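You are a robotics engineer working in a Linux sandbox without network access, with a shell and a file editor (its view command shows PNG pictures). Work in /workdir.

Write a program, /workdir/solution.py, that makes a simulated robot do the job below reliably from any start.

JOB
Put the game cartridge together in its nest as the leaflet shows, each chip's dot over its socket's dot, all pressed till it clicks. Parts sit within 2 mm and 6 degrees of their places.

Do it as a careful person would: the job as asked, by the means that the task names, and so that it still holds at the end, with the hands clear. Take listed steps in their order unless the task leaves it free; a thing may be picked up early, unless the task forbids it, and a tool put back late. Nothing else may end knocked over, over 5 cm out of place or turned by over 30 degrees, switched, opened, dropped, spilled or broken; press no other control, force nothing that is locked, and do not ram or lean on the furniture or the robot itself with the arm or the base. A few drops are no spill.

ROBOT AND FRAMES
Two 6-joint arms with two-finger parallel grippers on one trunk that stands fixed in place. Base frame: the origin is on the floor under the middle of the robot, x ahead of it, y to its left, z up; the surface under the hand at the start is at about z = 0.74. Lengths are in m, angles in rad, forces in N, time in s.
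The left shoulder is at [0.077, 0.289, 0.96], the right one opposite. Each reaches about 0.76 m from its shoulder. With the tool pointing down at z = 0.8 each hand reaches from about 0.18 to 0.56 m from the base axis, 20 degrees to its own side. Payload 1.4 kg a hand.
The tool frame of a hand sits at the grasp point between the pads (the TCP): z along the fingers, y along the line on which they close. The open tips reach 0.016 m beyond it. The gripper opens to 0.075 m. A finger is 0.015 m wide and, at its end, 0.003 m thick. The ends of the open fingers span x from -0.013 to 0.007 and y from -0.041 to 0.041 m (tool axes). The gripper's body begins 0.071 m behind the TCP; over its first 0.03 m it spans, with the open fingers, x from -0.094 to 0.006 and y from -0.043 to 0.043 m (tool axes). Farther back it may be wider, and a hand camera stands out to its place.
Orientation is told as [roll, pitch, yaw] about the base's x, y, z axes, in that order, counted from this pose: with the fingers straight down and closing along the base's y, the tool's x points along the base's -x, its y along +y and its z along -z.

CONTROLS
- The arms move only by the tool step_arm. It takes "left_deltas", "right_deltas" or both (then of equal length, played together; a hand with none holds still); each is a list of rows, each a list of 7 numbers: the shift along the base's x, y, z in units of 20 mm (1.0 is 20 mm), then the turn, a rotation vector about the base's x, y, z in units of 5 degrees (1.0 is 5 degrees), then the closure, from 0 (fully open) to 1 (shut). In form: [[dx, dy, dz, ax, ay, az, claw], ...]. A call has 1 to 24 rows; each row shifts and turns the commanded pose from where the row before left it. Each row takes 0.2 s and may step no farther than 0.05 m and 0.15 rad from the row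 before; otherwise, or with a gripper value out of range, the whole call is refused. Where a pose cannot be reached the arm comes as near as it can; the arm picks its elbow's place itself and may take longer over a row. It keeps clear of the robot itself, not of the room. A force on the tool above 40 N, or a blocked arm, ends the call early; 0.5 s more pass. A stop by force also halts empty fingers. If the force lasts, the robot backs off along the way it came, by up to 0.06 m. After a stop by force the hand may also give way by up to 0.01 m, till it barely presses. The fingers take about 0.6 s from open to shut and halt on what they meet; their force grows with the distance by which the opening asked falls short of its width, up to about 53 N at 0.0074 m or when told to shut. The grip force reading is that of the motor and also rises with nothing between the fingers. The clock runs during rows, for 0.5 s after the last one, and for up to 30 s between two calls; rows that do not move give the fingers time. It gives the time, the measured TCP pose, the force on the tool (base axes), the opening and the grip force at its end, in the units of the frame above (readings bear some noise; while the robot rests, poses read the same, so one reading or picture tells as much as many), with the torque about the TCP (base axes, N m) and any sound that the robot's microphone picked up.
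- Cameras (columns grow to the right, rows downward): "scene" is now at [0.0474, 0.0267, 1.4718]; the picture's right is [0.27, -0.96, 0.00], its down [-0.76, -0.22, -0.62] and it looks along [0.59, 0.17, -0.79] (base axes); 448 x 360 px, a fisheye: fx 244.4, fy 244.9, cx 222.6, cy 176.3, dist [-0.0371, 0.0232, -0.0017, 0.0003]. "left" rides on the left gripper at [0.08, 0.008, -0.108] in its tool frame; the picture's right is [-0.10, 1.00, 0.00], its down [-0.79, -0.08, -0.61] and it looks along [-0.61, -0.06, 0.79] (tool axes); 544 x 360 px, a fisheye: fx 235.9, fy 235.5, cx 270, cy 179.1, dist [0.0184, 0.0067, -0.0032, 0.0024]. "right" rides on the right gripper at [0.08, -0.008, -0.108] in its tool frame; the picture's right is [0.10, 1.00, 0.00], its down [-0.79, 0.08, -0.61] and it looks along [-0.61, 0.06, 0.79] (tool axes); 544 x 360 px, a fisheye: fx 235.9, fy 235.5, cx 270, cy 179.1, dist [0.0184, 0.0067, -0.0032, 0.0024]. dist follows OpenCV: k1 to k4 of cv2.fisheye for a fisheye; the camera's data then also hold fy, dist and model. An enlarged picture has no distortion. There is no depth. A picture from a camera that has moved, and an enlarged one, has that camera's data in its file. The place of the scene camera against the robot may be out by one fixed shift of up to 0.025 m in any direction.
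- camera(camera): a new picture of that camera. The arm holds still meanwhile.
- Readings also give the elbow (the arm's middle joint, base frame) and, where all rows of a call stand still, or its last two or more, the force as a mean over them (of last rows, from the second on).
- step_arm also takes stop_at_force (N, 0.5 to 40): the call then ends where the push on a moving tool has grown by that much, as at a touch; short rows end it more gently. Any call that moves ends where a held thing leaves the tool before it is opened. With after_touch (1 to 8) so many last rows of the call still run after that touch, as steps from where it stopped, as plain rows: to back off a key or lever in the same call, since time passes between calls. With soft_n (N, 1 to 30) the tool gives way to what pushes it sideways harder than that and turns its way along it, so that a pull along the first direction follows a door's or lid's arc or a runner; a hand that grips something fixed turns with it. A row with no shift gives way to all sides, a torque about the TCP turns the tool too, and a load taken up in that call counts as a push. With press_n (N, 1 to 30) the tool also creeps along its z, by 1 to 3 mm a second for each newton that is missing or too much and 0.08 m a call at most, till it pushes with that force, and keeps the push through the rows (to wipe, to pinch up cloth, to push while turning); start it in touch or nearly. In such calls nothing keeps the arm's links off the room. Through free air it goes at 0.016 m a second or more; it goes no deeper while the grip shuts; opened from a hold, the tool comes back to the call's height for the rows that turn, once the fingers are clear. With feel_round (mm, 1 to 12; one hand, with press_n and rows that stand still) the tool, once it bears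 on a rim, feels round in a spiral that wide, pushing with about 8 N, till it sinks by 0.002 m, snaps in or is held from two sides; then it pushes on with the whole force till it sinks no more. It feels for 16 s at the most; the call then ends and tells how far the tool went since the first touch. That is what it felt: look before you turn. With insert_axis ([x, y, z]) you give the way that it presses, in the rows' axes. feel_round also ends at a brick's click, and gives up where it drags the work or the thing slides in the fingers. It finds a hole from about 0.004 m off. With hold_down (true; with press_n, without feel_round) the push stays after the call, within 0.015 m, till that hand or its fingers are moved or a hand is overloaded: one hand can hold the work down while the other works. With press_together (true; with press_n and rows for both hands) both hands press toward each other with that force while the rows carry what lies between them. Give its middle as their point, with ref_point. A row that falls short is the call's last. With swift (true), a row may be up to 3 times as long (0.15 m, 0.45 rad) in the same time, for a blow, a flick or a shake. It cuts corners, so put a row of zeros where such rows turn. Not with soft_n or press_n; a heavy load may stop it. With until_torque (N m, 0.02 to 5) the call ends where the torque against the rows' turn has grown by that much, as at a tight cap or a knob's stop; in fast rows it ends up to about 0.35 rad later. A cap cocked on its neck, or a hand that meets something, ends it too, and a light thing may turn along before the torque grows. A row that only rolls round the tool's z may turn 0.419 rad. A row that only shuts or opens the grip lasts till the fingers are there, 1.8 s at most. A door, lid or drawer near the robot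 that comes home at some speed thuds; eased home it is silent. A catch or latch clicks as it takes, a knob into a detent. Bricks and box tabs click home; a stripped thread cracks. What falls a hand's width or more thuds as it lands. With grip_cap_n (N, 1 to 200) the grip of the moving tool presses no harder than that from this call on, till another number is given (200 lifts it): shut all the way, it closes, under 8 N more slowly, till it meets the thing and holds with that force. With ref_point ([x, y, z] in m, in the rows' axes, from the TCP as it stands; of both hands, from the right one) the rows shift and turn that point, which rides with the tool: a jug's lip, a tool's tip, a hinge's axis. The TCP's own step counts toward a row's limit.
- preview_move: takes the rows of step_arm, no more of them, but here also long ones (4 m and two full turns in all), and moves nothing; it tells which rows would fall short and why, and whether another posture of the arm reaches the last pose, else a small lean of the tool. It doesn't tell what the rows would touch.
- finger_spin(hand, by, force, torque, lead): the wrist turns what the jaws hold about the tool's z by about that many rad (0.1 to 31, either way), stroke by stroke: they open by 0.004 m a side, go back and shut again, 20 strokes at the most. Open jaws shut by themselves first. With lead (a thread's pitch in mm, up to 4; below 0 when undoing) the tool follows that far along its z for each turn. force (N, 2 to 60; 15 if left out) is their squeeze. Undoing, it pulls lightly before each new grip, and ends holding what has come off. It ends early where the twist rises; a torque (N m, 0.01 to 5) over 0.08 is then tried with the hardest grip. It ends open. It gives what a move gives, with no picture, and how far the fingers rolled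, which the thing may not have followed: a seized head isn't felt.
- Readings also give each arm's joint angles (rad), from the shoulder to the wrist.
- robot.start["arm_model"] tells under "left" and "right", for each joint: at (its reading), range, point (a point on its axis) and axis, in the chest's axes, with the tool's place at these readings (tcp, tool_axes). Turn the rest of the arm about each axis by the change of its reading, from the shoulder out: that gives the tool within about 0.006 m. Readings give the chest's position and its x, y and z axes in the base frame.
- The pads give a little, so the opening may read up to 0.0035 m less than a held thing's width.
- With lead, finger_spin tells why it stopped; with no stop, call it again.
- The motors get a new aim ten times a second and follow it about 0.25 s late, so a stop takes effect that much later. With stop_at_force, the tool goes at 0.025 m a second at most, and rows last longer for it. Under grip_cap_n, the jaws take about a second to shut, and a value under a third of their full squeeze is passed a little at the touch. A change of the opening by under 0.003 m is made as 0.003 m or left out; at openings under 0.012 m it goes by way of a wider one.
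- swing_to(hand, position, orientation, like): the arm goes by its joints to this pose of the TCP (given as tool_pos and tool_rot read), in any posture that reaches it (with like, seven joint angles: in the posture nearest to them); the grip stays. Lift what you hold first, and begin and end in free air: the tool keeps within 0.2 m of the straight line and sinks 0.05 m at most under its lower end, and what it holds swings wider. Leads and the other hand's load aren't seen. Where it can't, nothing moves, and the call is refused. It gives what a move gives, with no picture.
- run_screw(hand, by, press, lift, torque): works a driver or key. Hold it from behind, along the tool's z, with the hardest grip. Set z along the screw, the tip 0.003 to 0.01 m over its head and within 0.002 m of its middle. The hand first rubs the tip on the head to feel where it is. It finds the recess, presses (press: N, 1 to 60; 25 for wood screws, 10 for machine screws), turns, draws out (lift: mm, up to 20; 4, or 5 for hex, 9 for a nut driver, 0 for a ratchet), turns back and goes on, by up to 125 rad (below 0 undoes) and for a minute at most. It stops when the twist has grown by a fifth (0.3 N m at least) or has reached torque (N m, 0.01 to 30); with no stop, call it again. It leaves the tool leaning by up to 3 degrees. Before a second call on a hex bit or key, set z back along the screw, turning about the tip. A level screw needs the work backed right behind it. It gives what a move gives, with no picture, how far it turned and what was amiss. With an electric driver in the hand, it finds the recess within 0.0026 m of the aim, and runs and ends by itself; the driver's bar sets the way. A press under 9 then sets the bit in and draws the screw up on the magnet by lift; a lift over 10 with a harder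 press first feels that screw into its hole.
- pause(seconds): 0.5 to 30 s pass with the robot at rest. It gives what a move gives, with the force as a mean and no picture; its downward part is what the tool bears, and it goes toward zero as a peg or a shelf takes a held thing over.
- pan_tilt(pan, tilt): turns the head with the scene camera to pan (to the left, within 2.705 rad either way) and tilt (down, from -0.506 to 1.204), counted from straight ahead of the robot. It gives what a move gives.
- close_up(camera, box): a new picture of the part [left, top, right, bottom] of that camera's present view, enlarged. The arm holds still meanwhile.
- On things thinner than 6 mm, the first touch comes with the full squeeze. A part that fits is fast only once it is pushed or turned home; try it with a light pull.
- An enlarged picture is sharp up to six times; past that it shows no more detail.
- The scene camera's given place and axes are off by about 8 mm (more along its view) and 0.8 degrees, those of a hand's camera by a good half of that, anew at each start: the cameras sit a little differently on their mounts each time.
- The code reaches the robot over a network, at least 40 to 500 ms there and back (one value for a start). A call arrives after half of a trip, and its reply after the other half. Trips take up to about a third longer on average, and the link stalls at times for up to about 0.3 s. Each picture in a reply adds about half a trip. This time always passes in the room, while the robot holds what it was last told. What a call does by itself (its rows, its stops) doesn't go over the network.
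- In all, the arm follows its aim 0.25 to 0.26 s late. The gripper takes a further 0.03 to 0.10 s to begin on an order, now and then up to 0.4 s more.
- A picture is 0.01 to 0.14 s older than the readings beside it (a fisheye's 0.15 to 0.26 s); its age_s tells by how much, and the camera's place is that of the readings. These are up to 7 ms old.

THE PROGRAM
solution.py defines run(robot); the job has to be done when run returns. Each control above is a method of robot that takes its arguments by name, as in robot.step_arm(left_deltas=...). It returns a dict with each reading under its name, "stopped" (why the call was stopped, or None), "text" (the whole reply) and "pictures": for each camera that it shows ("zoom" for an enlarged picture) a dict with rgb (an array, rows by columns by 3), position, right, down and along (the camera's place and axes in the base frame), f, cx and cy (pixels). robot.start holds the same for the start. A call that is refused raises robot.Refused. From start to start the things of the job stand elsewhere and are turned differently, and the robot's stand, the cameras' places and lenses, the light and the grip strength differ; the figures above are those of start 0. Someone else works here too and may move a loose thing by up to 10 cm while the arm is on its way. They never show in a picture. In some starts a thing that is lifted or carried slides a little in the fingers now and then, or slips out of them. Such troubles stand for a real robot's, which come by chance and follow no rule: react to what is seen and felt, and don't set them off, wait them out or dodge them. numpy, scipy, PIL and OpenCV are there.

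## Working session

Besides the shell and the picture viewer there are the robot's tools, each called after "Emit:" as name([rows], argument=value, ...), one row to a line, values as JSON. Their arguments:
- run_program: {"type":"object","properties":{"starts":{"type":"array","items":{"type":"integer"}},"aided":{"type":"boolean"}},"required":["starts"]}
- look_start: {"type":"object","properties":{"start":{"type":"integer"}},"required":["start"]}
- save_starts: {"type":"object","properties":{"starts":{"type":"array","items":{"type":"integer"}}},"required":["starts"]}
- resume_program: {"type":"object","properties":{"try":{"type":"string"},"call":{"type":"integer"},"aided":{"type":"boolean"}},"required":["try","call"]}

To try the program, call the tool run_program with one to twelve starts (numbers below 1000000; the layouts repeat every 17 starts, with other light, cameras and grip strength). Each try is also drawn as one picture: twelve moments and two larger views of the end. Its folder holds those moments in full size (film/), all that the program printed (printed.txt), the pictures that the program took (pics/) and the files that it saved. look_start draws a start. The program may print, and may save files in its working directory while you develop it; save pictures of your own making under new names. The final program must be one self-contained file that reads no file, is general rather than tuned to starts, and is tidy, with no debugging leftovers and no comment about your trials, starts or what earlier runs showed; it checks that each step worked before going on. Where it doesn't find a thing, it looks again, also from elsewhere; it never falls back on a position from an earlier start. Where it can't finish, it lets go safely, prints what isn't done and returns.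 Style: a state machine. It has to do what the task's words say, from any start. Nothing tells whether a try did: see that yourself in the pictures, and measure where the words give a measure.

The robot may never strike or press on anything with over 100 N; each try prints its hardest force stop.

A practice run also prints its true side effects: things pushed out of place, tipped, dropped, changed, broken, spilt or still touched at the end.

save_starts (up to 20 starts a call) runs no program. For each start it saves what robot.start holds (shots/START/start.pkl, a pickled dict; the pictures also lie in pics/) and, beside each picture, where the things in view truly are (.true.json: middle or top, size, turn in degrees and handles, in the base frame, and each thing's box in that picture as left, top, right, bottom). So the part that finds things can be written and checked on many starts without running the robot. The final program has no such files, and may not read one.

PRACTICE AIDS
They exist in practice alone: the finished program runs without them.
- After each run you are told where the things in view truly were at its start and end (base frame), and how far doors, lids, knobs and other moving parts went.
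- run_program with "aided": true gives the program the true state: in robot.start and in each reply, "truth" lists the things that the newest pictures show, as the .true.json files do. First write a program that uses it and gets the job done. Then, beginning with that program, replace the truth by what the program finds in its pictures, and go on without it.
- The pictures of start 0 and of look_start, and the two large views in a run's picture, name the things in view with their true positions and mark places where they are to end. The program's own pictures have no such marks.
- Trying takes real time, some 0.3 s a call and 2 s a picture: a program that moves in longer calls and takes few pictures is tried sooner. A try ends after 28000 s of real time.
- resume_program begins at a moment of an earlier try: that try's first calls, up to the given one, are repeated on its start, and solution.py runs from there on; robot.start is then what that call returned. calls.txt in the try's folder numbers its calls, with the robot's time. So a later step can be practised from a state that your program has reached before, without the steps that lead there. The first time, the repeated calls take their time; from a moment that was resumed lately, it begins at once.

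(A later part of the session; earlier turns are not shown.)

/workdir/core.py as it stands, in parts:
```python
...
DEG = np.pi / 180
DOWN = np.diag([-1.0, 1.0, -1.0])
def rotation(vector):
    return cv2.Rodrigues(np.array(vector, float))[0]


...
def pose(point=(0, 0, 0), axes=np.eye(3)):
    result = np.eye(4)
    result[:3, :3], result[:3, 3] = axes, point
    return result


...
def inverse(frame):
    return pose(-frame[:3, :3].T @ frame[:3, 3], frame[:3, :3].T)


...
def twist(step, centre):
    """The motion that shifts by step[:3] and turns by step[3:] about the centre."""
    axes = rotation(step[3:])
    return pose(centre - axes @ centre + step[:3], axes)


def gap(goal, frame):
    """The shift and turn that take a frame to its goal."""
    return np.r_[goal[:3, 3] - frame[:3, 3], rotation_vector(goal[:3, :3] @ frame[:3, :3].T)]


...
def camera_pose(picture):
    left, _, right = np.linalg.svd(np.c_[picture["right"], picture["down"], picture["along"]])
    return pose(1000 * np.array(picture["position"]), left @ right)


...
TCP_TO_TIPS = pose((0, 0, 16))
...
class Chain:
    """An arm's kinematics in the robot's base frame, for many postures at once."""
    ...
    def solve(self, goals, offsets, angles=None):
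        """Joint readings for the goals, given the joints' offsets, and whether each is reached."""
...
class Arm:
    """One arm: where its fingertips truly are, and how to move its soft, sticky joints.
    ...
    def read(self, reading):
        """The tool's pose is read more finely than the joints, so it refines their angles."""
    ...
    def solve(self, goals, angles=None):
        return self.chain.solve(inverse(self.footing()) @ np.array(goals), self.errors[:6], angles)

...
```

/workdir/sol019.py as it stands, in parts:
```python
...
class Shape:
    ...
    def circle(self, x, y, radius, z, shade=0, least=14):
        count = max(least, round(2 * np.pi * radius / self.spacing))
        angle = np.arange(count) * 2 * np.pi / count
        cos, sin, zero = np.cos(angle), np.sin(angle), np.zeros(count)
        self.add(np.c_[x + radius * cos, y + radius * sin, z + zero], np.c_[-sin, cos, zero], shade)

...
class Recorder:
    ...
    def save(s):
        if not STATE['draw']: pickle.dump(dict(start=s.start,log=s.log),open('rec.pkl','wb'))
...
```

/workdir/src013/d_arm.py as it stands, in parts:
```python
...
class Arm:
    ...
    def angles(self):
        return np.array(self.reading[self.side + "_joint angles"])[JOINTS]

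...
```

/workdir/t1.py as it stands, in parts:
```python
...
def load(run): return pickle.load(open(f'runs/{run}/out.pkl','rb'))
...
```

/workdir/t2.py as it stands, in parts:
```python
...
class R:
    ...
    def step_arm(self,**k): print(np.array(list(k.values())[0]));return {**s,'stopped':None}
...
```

```bash
cd /workdir && cat > cum.py <<'EOF'
import pickle,sys,numpy as np
from core import *
np.set_printoptions(precision=3,suppress=True,linewidth=200)
R=pickle.load(open(f'runs/{sys.argv[1]}/rec.pkl','rb'));want=set(eval('np.r_['+sys.argv[2]+']'))
class Rb: start=R['start']
arms={s:Arm(Rb,s) for s in('left','right')}
print(arms['left'].chain.low,arms['left'].chain.high)
def tool(r,s):
    roll,pitch,yaw=np.diag(r[s+'_tool_rot']);return pose(1000*np.array(r[s+'_tool_pos']),rotation(yaw)@rotation(pitch)@rotation(roll)@DOWN)
cmd={s:tool(R['start'],s) for s in arms}
for i,(m,k,r) in enumerate(R['log'],1):
    if m!='step_arm': continue
    s='left' if 'left_deltas' in k else 'right';a=arms[s]
    for d in np.array(k[s+'_deltas']): cmd[s]=twist(np.r_[d[:3]*20,d[3:6]*5*DEG],cmd[s][:3,3])@cmd[s]
    if r['stopped']: cmd[s]=tool(r,s)
    a.read(r)
    if i in want:
        lo,hi=a.chain.low.copy(),a.chain.high.copy();a.chain.low[2]=0
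        q,ok=a.chain.solve((cmd[s]@TCP_TO_TIPS)[None],0,a.angles[None].copy());a.chain.low=lo
        print(i,s,'cmd-read',gap(cmd[s],tool(r,s))*[1,1,1,57.3,57.3,57.3],'q',a.angles,'lag',(q[0]-a.angles)*1000,ok)
EOF
python3 cum.py 019_start11 350:380; python3 - <<'EOF'
import pickle
R=pickle.load(open('/workdir/runs/019_start11/rec.pkl','rb'))
print(R['start']['arm_model']['left']['range'])
for i in 369,370,371,376: print(R['log'][i-1][2]['text'][:1500]);print()
EOF
```

```text
[-2.553 -1.506  0.36  -1.506  0.065 -2.029] [1.12  2.029 3.024 1.506 3.077 2.029]
350 left cmd-read [ 0.702 -3.903 14.584 -0.579 -1.723 -0.755] q [ 0.759  1.064  0.94   0.996  1.533 -0.795] lag [  9.227 -38.336  17.055  -7.249  12.71   -5.992] [ True]
352 left cmd-read [-1.524 -0.525  1.411  0.143  0.207  0.593] q [ 0.758  1.056  0.92   1.013  1.532 -0.777] lag [ 2.465  1.614 -8.913 11.107  1.282 12.77 ] [ True]
354 left cmd-read [ -2.091   3.82  -10.504   1.457   0.543   0.827] q [ 0.758  1.063  0.927  1.01   1.535 -0.743] lag [ 1.061 24.646 -4.025  3.343 13.855 13.835] [ True]
356 left cmd-read [-1.804 -1.069  0.574 -0.517  0.468 -1.021] q [ 0.759  1.064  0.941  1.012  1.525 -0.818] lag [  0.2    -6.688   9.414  -2.153 -14.26  -15.998] [ True]
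358 left cmd-read [-0.16  -1.835  3.793 -0.389 -0.218  0.645] q [ 0.758  1.065  0.943  1.012  1.525 -0.805] lag [ 1.856 -6.879 -2.246  1.068 -0.653 13.32 ] [ True]
359 left cmd-read [ 1.571 -1.507  2.322 -0.167 -0.217 -0.738] q [ 0.758  1.058  0.93   1.006  1.526 -0.811] lag [  0.309   2.083 -13.207   6.947  -1.39  -12.513] [ True]
361 left cmd-read [-2.785  1.91   0.79   0.187  0.281 -0.067] q [ 0.759  1.064  0.938  1.008  1.527 -0.811] lag [  0.732 -12.061  19.966  -2.084  -1.046  -0.313] [ True]
363 left cmd-read [ -4.097   3.667 -11.559   1.194   1.074  -0.117] q [ 0.759  1.073  0.937  1.007  1.524 -0.809] lag [ 1.101 21.758  5.127  1.106  2.094 -1.178] [ True]
364 left cmd-read [-11.274   6.302 -22.651   1.357   3.155  -0.08 ] q [ 0.76   1.073  0.944  0.999  1.521 -0.809] lag [ -0.623  36.927  19.918  -0.635 -20.856  -0.006] [ True]
365 left cmd-read [-25.817  13.375 -47.341   2.772   6.501  -0.286] q [ 0.759  1.079  0.947  0.992  1.516 -0.81 ] lag [  1.73   75.669  49.096  -9.164 -43.228  -0.446] [ True]
366 left cmd-read [-0.652 -2.129 -2.898 -0.374  0.272 -0.091] q [ 0.759  1.065  0.953  0.997  1.524 -0.81 ] lag [ 1.273  7.176 -2.931 -5.328 -7.98   0.688] [ True]
367 left cmd-read [ 2.899 -5.077 19.93  -1.461 -1.336 -0.158] q [ 0.758  1.052  0.921  1.045  1.526 -0.81 ] lag [  2.54  -33.838 -14.897  14.251  -2.462   0.122] [ True]
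369 left cmd-read [-41.027  36.937 -16.106   9.471   9.966   0.053] q [ 0.756  1.108  0.498  1.194  1.524 -0.813] lag [  2.795  11.698  19.401 208.687   1.444   3.477] [ True]
370 left cmd-read [0. 0. 0. 0. 0. 0.] q [ 0.738  1.128  0.56   1.142  1.532 -0.805] lag [0. 0. 0. 0. 0. 0.] [ True]
371 left cmd-read [0. 0. 0. 0. 0. 0.] q [ 0.76   1.085  0.599  1.148  1.524 -0.815] lag [0. 0. 0. 0. 0. 0.] [ True]
372 right cmd-read [-2.366  6.662 -5.904  0.821  0.794 -0.504] q [0.241 0.87  1.124 1.072 1.588 0.252] lag [  8.093  13.884   0.269  -4.004 -16.013  18.072] [ True]
375 right cmd-read [-16.464  12.036 -30.022   2.555  -5.614  23.697] q [0.243 0.866 1.135 1.061 1.588 0.233] lag [  47.424 -115.169  325.916 -312.317  -65.518 -360.623] [ True]
376 right cmd-read [-15.793   8.845 -33.911   1.957  -4.709  22.137] q [0.24  0.866 1.135 1.062 1.59  0.241] lag [  42.023  -95.543  307.752 -298.584  -54.385 -340.167] [ True]
377 right cmd-read [-19.162  25.1   -31.182   3.474  -4.488  22.166] q [0.243 0.867 1.132 1.062 1.588 0.24 ] lag [  68.907  -92.672  291.475 -284.934  -76.13  -310.948] [ True]
378 right cmd-read [-14.95   20.819 -23.077   2.857  -6.216  21.898] q [0.241 0.867 1.13  1.063 1.592 0.254] lag [  61.6   -121.906  308.572 -301.962  -63.633 -314.71 ] [ True]
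379 right cmd-read [-21.805  20.642 -27.782   1.109  -8.176  20.606] q [0.122 0.827 1.207 1.137 1.494 1.182] lag [  68.25   -98.382  280.502 -303.403   -6.187 -292.115] [ True]
[[-2.58309, 3.01942], [-1.53589, 2.05949], [0.0, 0.0], [0.03491, 3.05433], [-1.53589, 1.53589], [0.03491, 3.10669], [-2.05949, 2.05949]]
time_s: 511.9
left_tool_pos: [0.4808, -0.0632, 0.8917]
left_tool_rot: [0.223, -0.265, -1.607]
left_wrist_force: [-7.3, 7.6, -3.3]
left_moment: [-0.61, -0.66, -0.03]
left_gripper_width: 0.0
left_finger_force: 1.6
left_joint angles: [0.756, 1.1, 0.0, 0.513, 1.185, 1.524, -0.813]
left_elbow: [0.246, 0.1249, 1.08]
right_tool_pos: [0.2697, -0.3996, 0.9438]
right_tool_rot: [0.009, -0.005, -0.024]
right_wrist_force: [0.8, -0.3, -0.6]
right_moment: [-0.02, 0.0, 0.03]
right_gripper_width: 0.0744
right_finger_force: 0.0
right_joint angles: [-0.384, 0.012, 0.0, 1.957, 1.169, 1.562, -0.36]
right_elbow: [0.082, -0.3088, 1.2238]
left joints allow a turn about the tool's z of: [1.222, -0.175]
chest position: [-0.0001, 0.0003, 0.9601]
chest axes: [[1.0, 0.0, 0.0], [0.0, 1.0, 0.0], [0.0, 0.0, 1.0]]
head pan, tilt: [-0.002, 1.079]

time_s: 513.5
left_tool_pos: [0.4866, -0.0535, 0.8648]
left_tool_rot: [0.202, -0.241, -1.573]
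left_wrist_force: [0.8, 0.1, -1.9]
left_moment: [0.04, 0.02, 0.02]
left_gripper_width: 0.0
left_finger_force: 0.1
left_joint angles: [0.738, 1.124, 0.0, 0.567, 1.14, 1.532, -0.805]
left_elbow: [0.2509, 0.1259, 1.074]
right_tool_pos: [0.2698, -0.3997, 0.9438]
right_tool_rot: [0.007, -0.005, -0.023]
right_wrist_force: [0.6, 0.3, -0.3]
right_moment: [-0.03, 0.0, 0.0]
right_gripper_width: 0.0744
right_finger_force: 0.1
right_joint angles: [-0.384, 0.012, 0.0, 1.957, 1.169, 1.562, -0.36]
right_elbow: [0.082, -0.3088, 1.2238]
left joints allow a turn about the tool's z of: [1.222, -0.175]
chest position: [-0.0001, 0.0003, 0.9601]
chest axes: [[1.0, 0.0, 0.0], [0.0, 1.0, 0.0], [0.0, 0.0, 1.0]]
head pan, tilt: [-0.002, 1.079]
stops so far: 1, the hardest at 40 N
stopped in row 4 (left hand): the force on the tool passed its limit at 40 N (the readings are from after the stop); the commanded pose is now the measured one

time_s: 515.0
left_tool_pos: [0.4742, -0.0602, 0.8762]
left_tool_rot: [0.199, -0.244, -1.607]
left_wrist_force: [1.8, -1.1, 0.2]
left_moment: [-0.01, 0.02, -0.01]
left_gripper_width: 0.0
left_finger_force: 0.0
left_joint angles: [0.759, 1.08, 0.0, 0.607, 1.143, 1.524, -0.817]
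left_elbow: [0.243, 0.1259, 1.085]
right_tool_pos: [0.2698, -0.3998, 0.9438]
right_tool_rot: [0.007, -0.005, -0.023]
right_wrist_force: [-0.7, -0.3, 0.1]
right_moment: [-0.02, 0.01, 0.0]
right_gripper_width: 0.0744
right_finger_force: 0.1
right_joint angles: [-0.384, 0.012, 0.0, 1.957, 1.169, 1.562, -0.36]
right_elbow: [0.082, -0.3088, 1.2238]
left joints allow a turn about the tool's z of: [1.222, -0.349]
chest position: [-0.0001, 0.0003, 0.9601]
chest axes: [[1.0, 0.0, 0.0], [0.0, 1.0, 0.0], [0.0, 0.0, 1.0]]
head pan, tilt: [-0.002, 1.079]
stops so far: 2, the hardest at 40 N
stopped in row 3 (left hand): the force on the tool passed its limit at 40 N (the readings are from after the stop); the commanded pose is now the measured one

time_s: 524.2
left_tool_pos: [0.475, -0.06, 0.8687]
left_tool_rot: [0.194, -0.239, -1.606]
left_wrist_force: [4.6, -4.4, 0.1]
left_moment: [-0.01, 0.03, -0.02]
left_gripper_width: 0.0
left_finger_force: 0.1
left_joint angles: [0.759, 1.096, 0.0, 0.606, 1.136, 1.524, -0.817]
left_elbow: [0.2451, 0.1251, 1.081]
right_tool_pos: [0.4907, -0.1869, 0.8407]
right_tool_rot: [0.0, -0.082, -0.002]
right_wrist_force: [-0.3, 0.2, -0.3]
right_moment: [0.02, -0.02, 0.04]
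right_gripper_width: 0.0295
right_finger_force: 0.1
right_joint angles: [0.241, 0.866, 0.0, 1.133, 1.063, 1.59, 0.241]
right_elbow: [0.2751, -0.2469, 1.1311]
right joints allow a turn about the tool's z of: [1.745, 0.0]
chest position: [-0.0001, 0.0003, 0.9601]
chest axes: [[1.0, 0.0, 0.0], [0.0, 1.0, 0.0], [0.0, 0.0, 1.0]]
head pan, tilt: [-0.002, 1.079]
stops so far: 2, the hardest at 40 N
```

```bash
cd /workdir && cat > an11.py <<'EOF'
import pickle,glob,re,numpy as np
import matplotlib;matplotlib.use('Agg');import matplotlib.pyplot as plt
EOF
python3 -c "import matplotlib" 2>&1; cat > an11.py <<'EOF'
import pickle,glob,re,numpy as np
np.set_printoptions(precision=2,suppress=True,linewidth=200)
D=[]
for f in sorted(glob.glob('runs/*/rec.pkl')):
    try:R=pickle.load(open(f,'rb'))
    except Exception: continue
    if not isinstance(R,dict) or 'log' not in R: continue
    for m,k,r in R['log']:
        for s,a,b in re.findall(r"(left|right) joints allow a turn about the tool's z of: \[(.*?), (.*?)\]",r.get('text','')):
            D.append([s=='left',*r[s+'_joint angles'],float(a),float(b)])
D=np.array(D);print(D.shape);np.save('allow.npy',D)
q=D[:,1:8];up=q[:,6]+D[:,8];dn=q[:,6]+D[:,9]
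for lo in np.arange(0.2,1.55,.1):
    m=(q[:,4]>lo)&(q[:,4]<lo+.1)
    if m.sum(): print('%.1f'%lo,m.sum(),'up',np.percentile(up[m],[0,10,50,100]),'dn',np.percentile(dn[m],[0,50,90,100]),'q6',np.percentile(q[m,6],[0,50,100]))
EOF
python3 an11.py
```

```text
Traceback (most recent call last):
  File "<string>", line 1, in <module>
    import matplotlib
ModuleNotFoundError: No module named 'matplotlib'
(5602, 10)
0.2 7 up [1.06 1.07 1.07 2.37] dn [-3.12 -3.12 -1.82 -1.82] q6 [-0.51 -0.5   0.1 ]
0.3 17 up [0.4  0.8  2.19 2.37] dn [-3.79 -1.83 -1.82 -1.82] q6 [-0.82  0.09  0.1 ]
0.4 143 up [-1.99 -0.21  2.05  6.17] dn [-6.18 -2.14 -0.1   1.98] q6 [-1.99  0.43  1.98]
0.5 191 up [-1.99  1.89  2.16  6.18] dn [-6.17 -2.02  1.94  2.  ] q6 [-1.99  0.36  2.  ]
0.6 251 up [-2.03  0.13  2.21  6.21] dn [-6.22 -1.95  1.69  2.02] q6 [-2.03  0.48  2.02]
0.7 692 up [-1.54  0.14  2.01  6.18] dn [-5.56 -2.12  1.36  1.99] q6 [-1.8   0.21  1.99]
0.8 818 up [-1.81  0.11  1.99  6.13] dn [-5.13 -2.09  1.25  1.95] q6 [-1.81  0.65  1.97]
0.9 967 up [-1.56  0.07  1.96  5.96] dn [-5.57 -2.09 -0.08  2.  ] q6 [-1.73 -0.72  2.  ]
1.0 1009 up [-1.96 -0.15  2.06  5.55] dn [-4.52 -2.02  1.36  2.02] q6 [-1.96 -0.56  2.02]
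1.1 959 up [-1.93 -0.36  2.04  5.95] dn [-4.17 -2.03  0.64  1.95] q6 [-1.93 -0.54  2.  ]
1.2 436 up [-1.57 -0.48  1.89  4.46] dn [-4.17 -2.01  1.13  2.  ] q6 [-1.85 -0.67  2.  ]
1.3 89 up [-1.93 -0.84  0.52  2.41] dn [-4.12 -2.03  1.21  1.92] q6 [-1.93 -0.96  1.92]
1.4 21 up [-1.58 -0.99  1.77  1.86] dn [-3.54 -2.4  -2.02 -1.15] q6 [-1.58 -0.15 -0.06]
1.5 2 up [-0.15  0.04  0.82  1.79] dn [-2.4  -1.71 -1.16 -1.02] q6 [-1.02 -0.58 -0.13]
```

```bash
cd /workdir && cat > an11.py <<'EOF'
import numpy as np,cv2
np.set_printoptions(precision=2,suppress=True,linewidth=200)
D=np.load('allow.npy');q=D[:,1:8];dn=q[:,6]-D[:,8];up=q[:,6]-D[:,9]
im=np.full((620,1240,3),255,np.uint8)
for row,a,b in zip(D,dn,up):
    o=0 if row[0] else 620;y=int(600-row[5]*370)
    X=lambda v:int(o+310+v*140)
    cv2.circle(im,(X(row[7]),y),1,(200,200,200),-1)
for row,a,b in zip(D,dn,up):
    o=0 if row[0] else 620;y=int(600-row[5]*370)
    X=lambda v:int(o+310+v*140)
    if a>-1.85: cv2.circle(im,(X(a),y),1,(255,0,0),-1)
    if b<1.85: cv2.circle(im,(X(b),y),1,(0,0,255),-1)
for o in 0,620:
    for v in range(-2,3): cv2.putText(im,str(v),(o+305+v*140,615),0,.4,(0,0,0))
for v in np.arange(.2,1.6,.2): cv2.putText(im,'%.1f'%v,(0,int(604-v*370)),0,.4,(0,0,0))
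cv2.imwrite('v/a.png',im)
EOF
python3 an11.py
```

```text
(no output)
```

View /workdir/v/a.png

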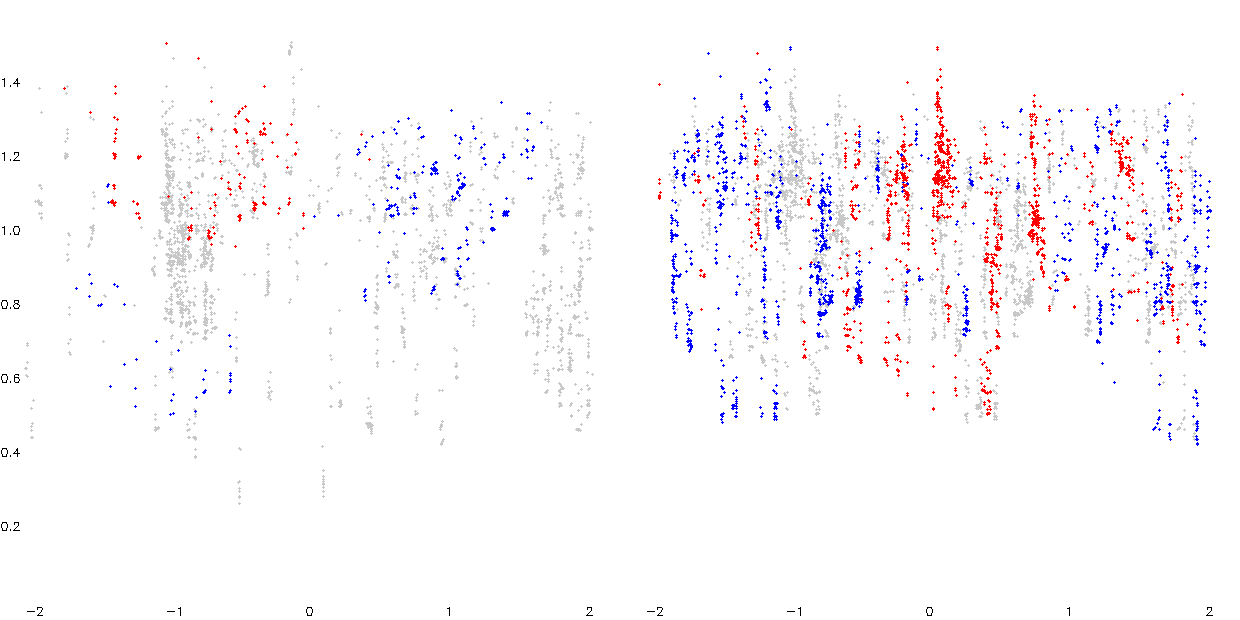

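```bash
cd /workdir && ls runs/019_start11/film; cat > an12.py <<'EOF'
import pickle,glob,sys,numpy as np,cv2
from core import *
np.set_printoptions(precision=2,suppress=True,linewidth=200)
def tool(r,s):
    roll,pitch,yaw=np.diag(r[s+'_tool_rot']);return pose(1000*np.array(r[s+'_tool_pos']),rotation(yaw)@rotation(pitch)@rotation(roll)@DOWN)
D=[]
for f in sorted(glob.glob('runs/*/rec.pkl')):
    try:R=pickle.load(open(f,'rb'))
    except Exception: continue
    if not isinstance(R,dict) or 'log' not in R: continue
    for i,(m,k,r) in enumerate(R['log'],1):
        if m!='step_arm': continue
        s='left' if 'left_deltas' in k else 'right'
        D.append([s=='left',*r[s+'_joint angles'],r[s+'_gripper_width'],np.linalg.norm(r[s+'_moment']),np.linalg.norm(r[s+'_wrist_force'])])
        if D[-1][-2]>.75 or (r['stopped'] and 'force' in r['stopped']): print(f[5:-8],i,s,np.array(D[-1][1:]),r[s+'_tool_pos'],bool(r['stopped']))
D=np.array(D)
im=np.full((620,1240,3),255,np.uint8)
for row in D:
    o=0 if row[0] else 620;y=int(600-row[5]*370)
    cv2.circle(im,(int(o+310+row[7]*140),y),1,(0,0,255) if row[8]<.005 else (150,150,150),-1)
for o in 0,620:
    for v in range(-2,3): cv2.putText(im,str(v),(o+305+v*140,615),0,.4,(0,0,0))
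for v in np.arange(.2,1.6,.2): cv2.putText(im,'%.1f'%v,(0,int(604-v*370)),0,.4,(0,0,0))
cv2.imwrite('v/a.png',im)
EOF
python3 an12.py | tail -40; python3 -c "
from PIL import Image
import glob
f=sorted(glob.glob('/workdir/runs/019_start11/film/*'));print([(x[-20:],Image.open(x).size) for x in f])"
```

```text
00_0s.png
01_26s.png
02_62s.png
03_92s.png
04_117s.png
05_165s.png
06_211s.png
07_297s.png
08_367s.png
09_456s.png
10_633s.png
11_698s.png
019_start11 369 left [ 0.76  1.1   0.    0.51  1.19  1.52 -0.81  0.    0.9  11.04] [0.4808, -0.0632, 0.8917] False
019_start11 370 left [ 0.74  1.12  0.    0.57  1.14  1.53 -0.81  0.    0.05  2.06] [0.4866, -0.0535, 0.8648] True
019_start11 371 left [ 0.76  1.08  0.    0.61  1.14  1.52 -0.82  0.    0.02  2.12] [0.4742, -0.0602, 0.8762] True
019_start11 407 right [0.21 0.72 0.   1.46 1.03 1.63 1.79 0.03 1.95 9.96] [0.4661, -0.1781, 0.8263] False
019_start11 409 right [ 0.24  0.75  0.    1.46  0.97  1.66  1.82  0.03  2.24 16.42] [0.4756, -0.1721, 0.8127] False
019_start11 411 right [ 0.24  0.78  0.    1.42  0.97  1.67  1.82  0.03  2.7  20.16] [0.4834, -0.1674, 0.8082] False
019_start11 413 right [ 0.24  0.76  0.    1.46  0.92  1.68  1.84  0.03  2.45 14.84] [0.4867, -0.168, 0.8075] False
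019_start11 415 right [ 0.25  0.78  0.    1.4   0.98  1.7   1.84  0.03  2.71 20.01] [0.4873, -0.1709, 0.81] False
019_start11 417 right [ 0.25  0.76  0.    1.46  0.91  1.71  1.86  0.03  2.62 15.55] [0.4902, -0.1702, 0.8065] False
019_start11 419 right [0.25 0.75 0.   1.46 0.9  1.73 1.86 0.07 2.06 9.41] [0.4936, -0.1741, 0.8104] False
019_start11 420 right [ 0.25  0.75  0.    1.46  0.9   1.73  1.85  0.07  2.12 10.82] [0.4936, -0.1742, 0.8104] False
[('art11/film/00_0s.png', (640, 400)), ('rt11/film/01_26s.png', (640, 400)), ('rt11/film/02_62s.png', (640, 400)), ('rt11/film/03_92s.png', (640, 400)), ('t11/film/04_117s.png', (640, 400)), ('t11/film/05_165s.png', (640, 400)), ('t11/film/06_211s.png', (640, 400)), ('t11/film/07_297s.png', (640, 400)), ('t11/film/08_367s.png', (640, 400)), ('t11/film/09_456s.png', (640, 400)), ('t11/film/10_633s.png', (640, 400)), ('t11/film/11_698s.png', (640, 400))]
```

View /workdir/v/a.png

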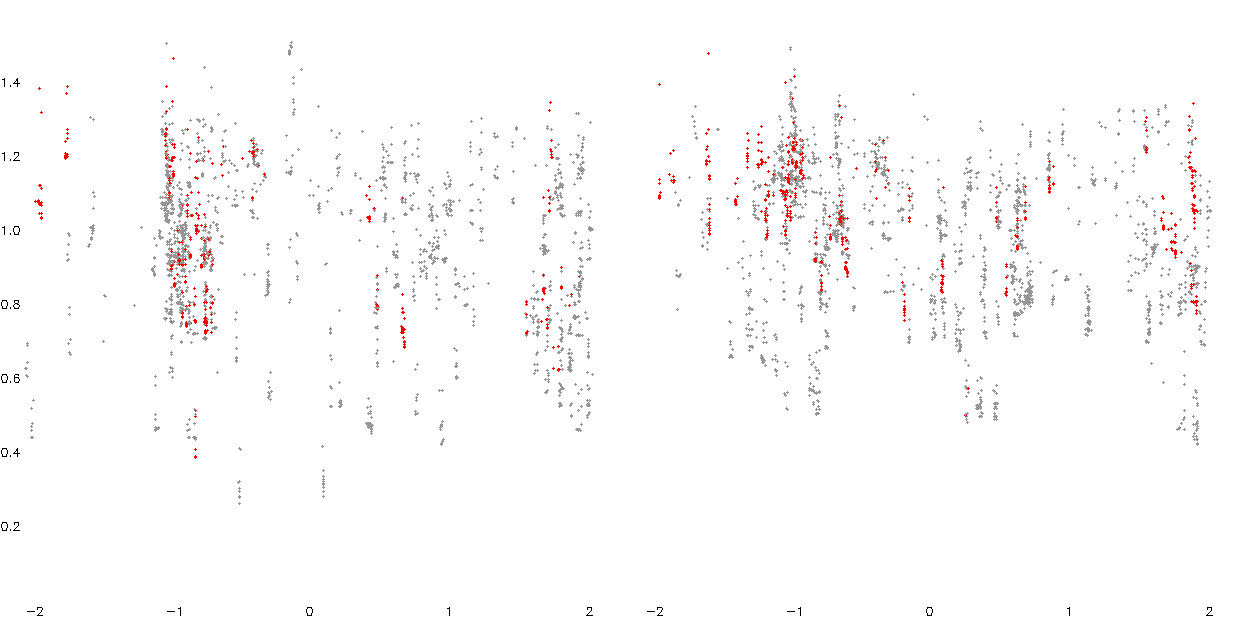

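```bash
cd /workdir && python3 -c "
from PIL import Image
d='/workdir/runs/019_start11/film/'
ims=[Image.open(d+f).crop(b).resize((600,600),Image.LANCZOS) for f,b in (('11_698s.png',(230,40,430,240)),('09_456s.png',(180,60,380,260)),('00_0s.png',(380,50,580,250)),('04_117s.png',(150,80,350,280)))]
o=Image.new('RGB',(1200,1200))
for k,i in enumerate(ims):o.paste(i,(k%2*600,k//2*600))
o.save('v/a.png')"
```

```text
(no output)
```

View /workdir/v/a.png

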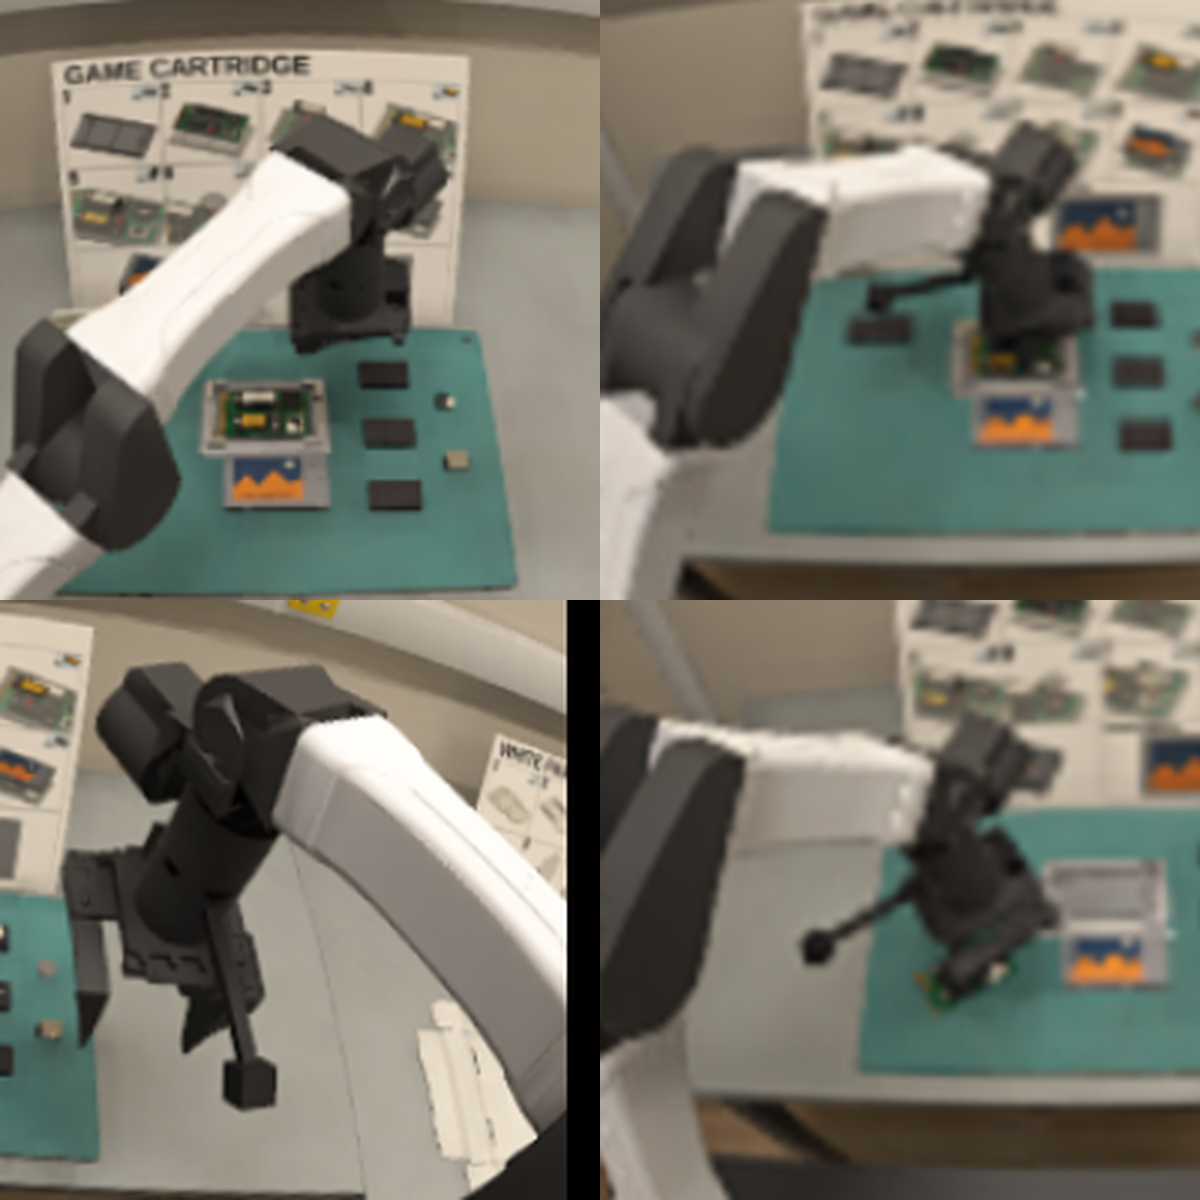

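```bash
cd /workdir && ls shots | wc -l; cat > an13.py <<'EOF'
import pickle,glob,sys,numpy as np
from core import *
np.set_printoptions(precision=2,suppress=True,linewidth=200)
def tool(r,s):
    roll,pitch,yaw=np.diag(r[s+'_tool_rot']);return pose(1000*np.array(r[s+'_tool_pos']),rotation(yaw)@rotation(pitch)@rotation(roll)@DOWN)
for k in sorted(map(int,__import__('os').listdir('shots'))):
    r=pickle.load(open(f'shots/{k}/start.pkl','rb'))
    c=inverse(tool(r,'left'))@camera_pose(r['pictures']['left'])
    print(k,c[:3,3].round(),c[:3,2],round(r['pictures']['left']['f']),r['pictures']['left']['rgb'].shape)
r=pickle.load(open('runs/019_start11/rec.pkl','rb'))['start'];print((inverse(tool(r,'left'))@camera_pose(r['pictures']['left']))[:3,3])
a=Chain(r,'left');print(a.pivots,a.axes,a.tips,a.zero)
EOF
python3 an13.py
```

```text
17
0 [  79.    8. -108.] [-0.61 -0.06  0.79] 236 (360, 544, 3)
1 [  80.    8. -108.] [-0.61 -0.06  0.79] 236 (360, 544, 3)
2 [  79.    8. -108.] [-0.61 -0.06  0.79] 236 (360, 544, 3)
3 [  79.    7. -108.] [-0.61 -0.06  0.79] 236 (360, 544, 3)
4 [  79.    8. -108.] [-0.61 -0.06  0.79] 236 (360, 544, 3)
5 [  80.    8. -108.] [-0.61 -0.06  0.79] 236 (360, 544, 3)
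6 [  79.    8. -108.] [-0.61 -0.06  0.79] 236 (360, 544, 3)
7 [  80.    8. -108.] [-0.61 -0.06  0.79] 236 (360, 544, 3)
8 [  81.    8. -106.] [-0.61 -0.06  0.79] 236 (360, 544, 3)
9 [  80.    7. -108.] [-0.61 -0.06  0.79] 236 (360, 544, 3)
10 [  80.    8. -108.] [-0.61 -0.06  0.79] 236 (360, 544, 3)
11 [  80.    7. -108.] [-0.61 -0.06  0.79] 236 (360, 544, 3)
12 [  81.    8. -108.] [-0.61 -0.06  0.79] 236 (360, 544, 3)
13 [  79.    8. -108.] [-0.61 -0.06  0.79] 236 (360, 544, 3)
14 [  79.    8. -108.] [-0.61 -0.06  0.79] 236 (360, 544, 3)
15 [  80.    8. -108.] [-0.61 -0.06  0.79] 236 (360, 544, 3)
16 [  79.    7. -108.] [-0.61 -0.06  0.79] 236 (360, 544, 3)
[  80.18    7.26 -108.2 ]
[[  59.9  300.3  919.2]
 [  76.5  289.1  960.1]
 [ 154.6  236.4 1206.7]
 [ 363.7   95.3 1207.9]
 [ 396.9   73.  1134.2]
 [ 364.4   95.2 1098.6]] [[ 0.    0.   -1.  ]
 [ 0.56  0.83  0.  ]
 [ 0.56  0.83  0.  ]
 [ 0.56  0.83  0.  ]
 [ 0.83 -0.56  0.01]
 [-0.01 -0.    1.  ]] [[ -1.     0.01   0.01 321.75]
 [  0.01   1.     0.    95.95]
 [ -0.01   0.    -1.   951.2 ]
 [  0.     0.     0.     1.  ]] [0.59 0.37 1.44 1.33 1.58 0.59]
```

```bash
cd /workdir && cat mk.sh exph.py; head -40 x3.py
```

```text
mk(){ (cat ${4:-sol013.py} exph.py; echo "RUN,CALL='$1',$2"; cat $3) > solution.py; }

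import glob
class Handover(BaseException): pass
class Switch:
    def __init__(s,robot,run,n):
        s.live,s.n,s.k=robot,n,0;s.rec=pickle.load(open(f'/workdir/runs/{run}/rec.pkl','rb'));s.start=s.rec['start'];s.Refused=robot.Refused;s.on=False
        s.F=sorted(glob.glob(f'/workdir/runs/{run}/pics/*_zoom.png'),key=lambda f:int(f.split('/')[-1].split('_')[0]))
    def __getattr__(s,m):
        def call(**kw):
            if s.on: return getattr(s.live,m)(**kw)
            if s.k>=s.n: raise Handover
            mm,_,r=s.rec['log'][s.k];s.k+=1;assert mm==m,(s.k,m,mm)
            r=dict(r);r['pictures']={c:{**p,'rgb':cv2.imread(s.F.pop(0))[...,::-1].copy()} for c,p in r['pictures'].items()}
            return r
        return call
def handover(robot,run,n):
    sw=Switch(robot,run,n);rec=Recorder(sw);job=Job(rec);aims=[]
    send=Arm.send
    def guarded(self,rows,**k):
        send(self,rows,**k)
    play=Arm.play
    def play2(self,*a,**k):
        keep=self.aim.copy(),self.closure
        try: return play(self,*a,**k)
        except Handover: self.aim=keep[0];raise
    Arm.play=play2
    try: job.run()
    except Handover: pass
    sw.on=True;open('log.txt','w').write('')
    return job
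def settle(arm,goal,height,B,rows,rest):
    (top,end),ok=arm.solve([raised(goal,height),goal])
    way=end-top;turning=np.abs(way)>.003
    arm.sense=np.where(turning,np.sign(way),getattr(arm,'sense',np.ones(6)));way=way*turning
    back=end-arm.sense*np.maximum(B,np.abs(way))
    up=(arm.sense>0).astype(int);j=np.arange(6);lead=arm.lag[up,j];blead=arm.lag[1-up,j]
    aims=[back+blead]*2+[end-way*s+lead for s in np.linspace(1,0,rows+1)]
    arm.play(aims,rest);arm.lag+=(arm.aim-arm.angles)-lead
def run(robot):
    rec=Recorder(robot);job=Job(rec);job.survey();job.calibrate();b,H=job.bench,job.hands
    for arm in H.arms:
        for yaw,B,h,rows,rest in((0,.015,6,2,0),(60 if arm.side=='right' else -60,.03,10,3,0),(-30,.015,6,2,2)):
            for pitch in(0,15,30):
                goal=hand_pose((0,0,30),yaw,pitch)
                if arm.solve([raised(goal,20)])[1][0]:break
            H.travel(arm,raised(goal,20),20);H.sight(arm);note('CFG',arm.side,yaw,pitch,B,h,rows,rest)
            for k in range(5):
                settle(arm,goal,h,B,rows,rest);H.sight(arm);e=gap(arm.tips,goal)*U
                if k in(2,4):
                    J=arm.tips_and_jacobian()[1];d=np.linalg.solve(J,[0,0,-4,0,0,0]);arm.play([arm.aim+d/2,arm.aim+d],rest);H.sight(arm)
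                    note('it',e,'sink',(gap(arm.tips,goal)*U-e)[[0,1,2,5]])
                else: note('it',e)
    rec.save()
```

```bash
cd /workdir && (cat core.py; cat <<'EOF'
def run(robot):
    R=pickle.load(open('/workdir/runs/019_start11/rec.pkl','rb'))
    rows=R['log'][368][1]['left_deltas']
    print(robot.preview_move(left_deltas=rows)['text'][:700])
    def show(r): print(r['left_joint angles'],r['left_tool_pos'],r['left_wrist_force'],r['left_moment'],r['stopped'],[l for l in r['text'].splitlines() if not l.startswith(('time','left_','right_','chest','head'))])
    for row in rows[:-1]:
        show(robot.step_arm(left_deltas=[row]))
    show(robot.pause(seconds=1))
    for k in range(3): show(robot.step_arm(left_deltas=[[0,0,.5,0,0,0,1]]))
EOF
) > solution.py
```

```text
(no output)
```

Emit:
resume_program(try="019_start11", call=368)

```text
start 11: the program crashed; ended at 509 s after 0 calls; force stops 0; side effects: none; picture: runs/020_start11/film.png
truly, at the start (base frame, m): cartridge board middle [0.495, 0.15, 0.763], turned 90.0 degrees; game chip middle [0.51, -0.115, 0.762], turned -90.0 degrees; save chip middle [0.44, -0.115, 0.762], turned 90.0 degrees; lock chip middle [0.37, -0.115, 0.762], turned 0.0 degrees; coin cell middle [0.475, -0.18, 0.759], turned -90.0 degrees; tin shield middle [0.405, -0.18, 0.759], turned -90.0 degrees; cartridge front shell middle [0.387, 0.0, 0.754], turned -90.0 degrees; teal job tray middle [0.425, 0.01, 0.767], turned -90.0 degrees; cartridge back shell middle [0.46, 0.01, 0.76], turned -90.0 degrees; leaflet middle [0.68, 0.01, 0.873], turned -90.0 degrees
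truly, at the end (base frame, m): cartridge board middle [0.46, 0.011, 0.763], turned -90.0 degrees; game chip middle [0.473, 0.019, 0.766], turned -90.0 degrees; save chip middle [0.446, 0.024, 0.766], turned -89.0 degrees; lock chip middle [0.447, -0.001, 0.766], turned -90.0 degrees; coin cell middle [0.475, -0.18, 0.759], turned -90.0 degrees; tin shield middle [0.405, -0.18, 0.759], turned -90.0 degrees; cartridge front shell middle [0.387, 0.0, 0.754], turned -90.0 degrees; cartridge back shell middle [0.46, 0.01, 0.76], turned -90.0 degrees; teal job tray middle [0.425, 0.01, 0.767], turned -90.0 degrees; leaflet middle [0.68, 0.01, 0.873], turned -90.0 degrees; white parts box inner wall middle [0.372, -0.7, 0.741], turned to 0.0 degrees (shut 90.0, open 0.0); white parts box wall top middle [0.372, -0.725, 0.741], turned to -0.0 degrees (shut 90.0, open 0.0); white parts box right front ear middle [0.263, -0.749, 0.741], turned to -0.0 degrees (shut 90.0, open 0.0); white parts box front wall middle [0.372, -0.751, 0.741], turned to -0.0 degrees (shut 90.0, open 0.0)
truly, parts that move: white parts box inner wall turns from 90 (shut) to 0 (open) degrees: 0 at the start, 0 to 0 on the way, 0 at the end; white parts box wall top turns from 90 (shut) to 0 (open) degrees: -0 at the start, -0 to -0 on the way, -0 at the end; white parts box right front ear turns from 90 (shut) to 0 (open) degrees: -0 at the start, -0 to -0 on the way, -0 at the end; white parts box front wall turns from 90 (shut) to 0 (open) degrees: -0 at the start, -0 to -0 on the way, -0 at the end
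Traceback (most recent call last):
  File "solution.py", line 1782, in run
    R=pickle.load(open('/workdir/runs/019_start11/rec.pkl','rb'))
      ^^^^^^
NameError: name 'pickle' is not defined. Did you forget to import 'pickle'?
```

```bash
cd /workdir && sed -i 's/^    R=pickle.load/    import pickle;R=pickle.load/' solution.py
```

```text
(no output)
```

Emit:
resume_program(try="019_start11", call=368)

```text
start 11: the program ran to its end; ended at 522 s after 12 calls; force stops 2, the hardest at 40 N; side effects: none; picture: runs/021_start11/film.png
truly, at the start (base frame, m): cartridge board middle [0.495, 0.15, 0.763], turned 90.0 degrees; game chip middle [0.51, -0.115, 0.762], turned -90.0 degrees; save chip middle [0.44, -0.115, 0.762], turned 90.0 degrees; lock chip middle [0.37, -0.115, 0.762], turned 0.0 degrees; coin cell middle [0.475, -0.18, 0.759], turned -90.0 degrees; tin shield middle [0.405, -0.18, 0.759], turned -90.0 degrees; cartridge front shell middle [0.387, 0.0, 0.754], turned -90.0 degrees; teal job tray middle [0.425, 0.01, 0.767], turned -90.0 degrees; cartridge back shell middle [0.46, 0.01, 0.76], turned -90.0 degrees; leaflet middle [0.68, 0.01, 0.873], turned -90.0 degrees
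truly, at the end (base frame, m): cartridge board middle [0.46, 0.011, 0.763], turned -90.0 degrees; game chip middle [0.473, 0.019, 0.766], turned -90.0 degrees; save chip middle [0.446, 0.024, 0.766], turned -89.0 degrees; lock chip middle [0.447, -0.001, 0.766], turned -90.0 degrees; coin cell middle [0.475, -0.18, 0.759], turned -90.0 degrees; tin shield middle [0.405, -0.18, 0.759], turned -90.0 degrees; cartridge front shell middle [0.387, 0.0, 0.754], turned -90.0 degrees; cartridge back shell middle [0.46, 0.01, 0.76], turned -90.0 degrees; teal job tray middle [0.425, 0.01, 0.767], turned -90.0 degrees; leaflet middle [0.68, 0.01, 0.873], turned -90.0 degrees; white parts box inner wall middle [0.372, -0.7, 0.741], turned to 0.0 degrees (shut 90.0, open 0.0); white parts box wall top middle [0.372, -0.725, 0.741], turned to -0.0 degrees (shut 90.0, open 0.0); white parts box right front ear middle [0.263, -0.749, 0.741], turned to -0.0 degrees (shut 90.0, open 0.0); white parts box front wall middle [0.372, -0.751, 0.741], turned to -0.0 degrees (shut 90.0, open 0.0)
truly, parts that move: white parts box inner wall turns from 90 (shut) to 0 (open) degrees: 0 at the start, 0 to 0 on the way, 0 at the end; white parts box wall top turns from 90 (shut) to 0 (open) degrees: -0 at the start, -0 to -0 on the way, -0 at the end; white parts box right front ear turns from 90 (shut) to 0 (open) degrees: -0 at the start, -0 to -0 on the way, -0 at the end; white parts box front wall turns from 90 (shut) to 0 (open) degrees: -0 at the start, -0 to -0 on the way, -0 at the end
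.0243, 0.8205] [-0.9, -0.6, -1.0] [-0.03, -0.03, 0.02] None ["left joints allow a turn about the tool's z of: [1.222, -2.967]"]
[0.756, 1.028, 0.0, 0.824, 1.143, 1.525, -0.813] [0.4433, -0.0272, 0.8424] [0.7, -0.6, -1.6] [-0.03, 0.01, -0.01] None ["left joints allow a turn about the tool's z of: [1.222, -2.967]"]
[0.756, 1.031, 0.0, 0.766, 1.201, 1.524, -0.813] [0.4425, -0.0277, 0.8554] [-5.4, 5.0, -0.6] [0.0, -0.03, -0.01] None ["left joints allow a turn about the tool's z of: [1.222, -2.967]"]
[0.756, 1.042, 0.0, 0.698, 1.255, 1.524, -0.813] [0.4443, -0.0285, 0.8673] [-5.6, 5.3, -1.5] [-0.07, -0.1, -0.02] None ["left joints allow a turn about the tool's z of: [1.222, -0.524]"]
[0.756, 1.066, 0.0, 0.592, 1.208, 1.524, -0.813] [0.4673, -0.0506, 0.8848] [-6.2, 5.8, -2.4] [-0.39, -0.4, 0.0] None ["left joints allow a turn about the tool's z of: [1.222, -0.175]"]
[0.756, 1.096, 0.0, 0.579, 1.171, 1.524, -0.813] [0.4737, -0.0569, 0.8748] [-12.8, 13.0, -6.5] [-0.59, -0.63, 0.02] None ["left joints allow a turn about the tool's z of: [1.222, -0.175]"]
[0.756, 1.1, 0.0, 0.597, 1.171, 1.524, -0.813] [0.4708, -0.054, 0.8679] [-17.4, 16.4, -8.3] [-0.62, -0.61, 0.01] None []
[0.754, 1.145, 0.0, 0.621, 1.157, 1.529, -0.813] [0.4666, -0.0482, 0.8376] [1.8, -1.7, -2.0] [0.0, -0.03, -0.01] stopped in row 1 (left hand): the force on the tool passed its limit at 40 N (the readings are from after the stop); the commanded pose is now the measured one ["left joints allow a turn about the tool's z of: [1.222, -0.349]", 'stops so far: 1, the hardest at 40 N', 'stopped in row 1 (left hand): the force on the tool passed its limit at 40 N (the readings are from after the stop); the commanded pose is now the measured one']
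[0.754, 1.105, 0.0, 0.569, 1.178, 1.527, -0.813] [0.475, -0.0552, 0.8732] [-3.1, 2.4, -0.9] [-0.06, -0.08, -0.03] None ["left joints allow a turn about the tool's z of: [1.222, -0.175]", 'stops so far: 1, the hardest at 40 N']
[0.754, 1.141, 0.0, 0.609, 1.147, 1.529, -0.813] [0.4716, -0.0522, 0.8434] [-0.6, 0.0, -2.8] [-0.02, -0.01, -0.03] stopped in row 1 (left hand): the force on the tool passed its limit at 40 N (the readings are from after the stop); the commanded pose is now the measured one ["left joints allow a turn about the tool's z of: [1.222, -0.349]", 'stops so far: 2, the hardest at 40 N', 'stopped in row 1 (left hand): the force on the tool passed its limit at 40 N (the readings are from after the stop); the commanded pose is now the measured one']
```

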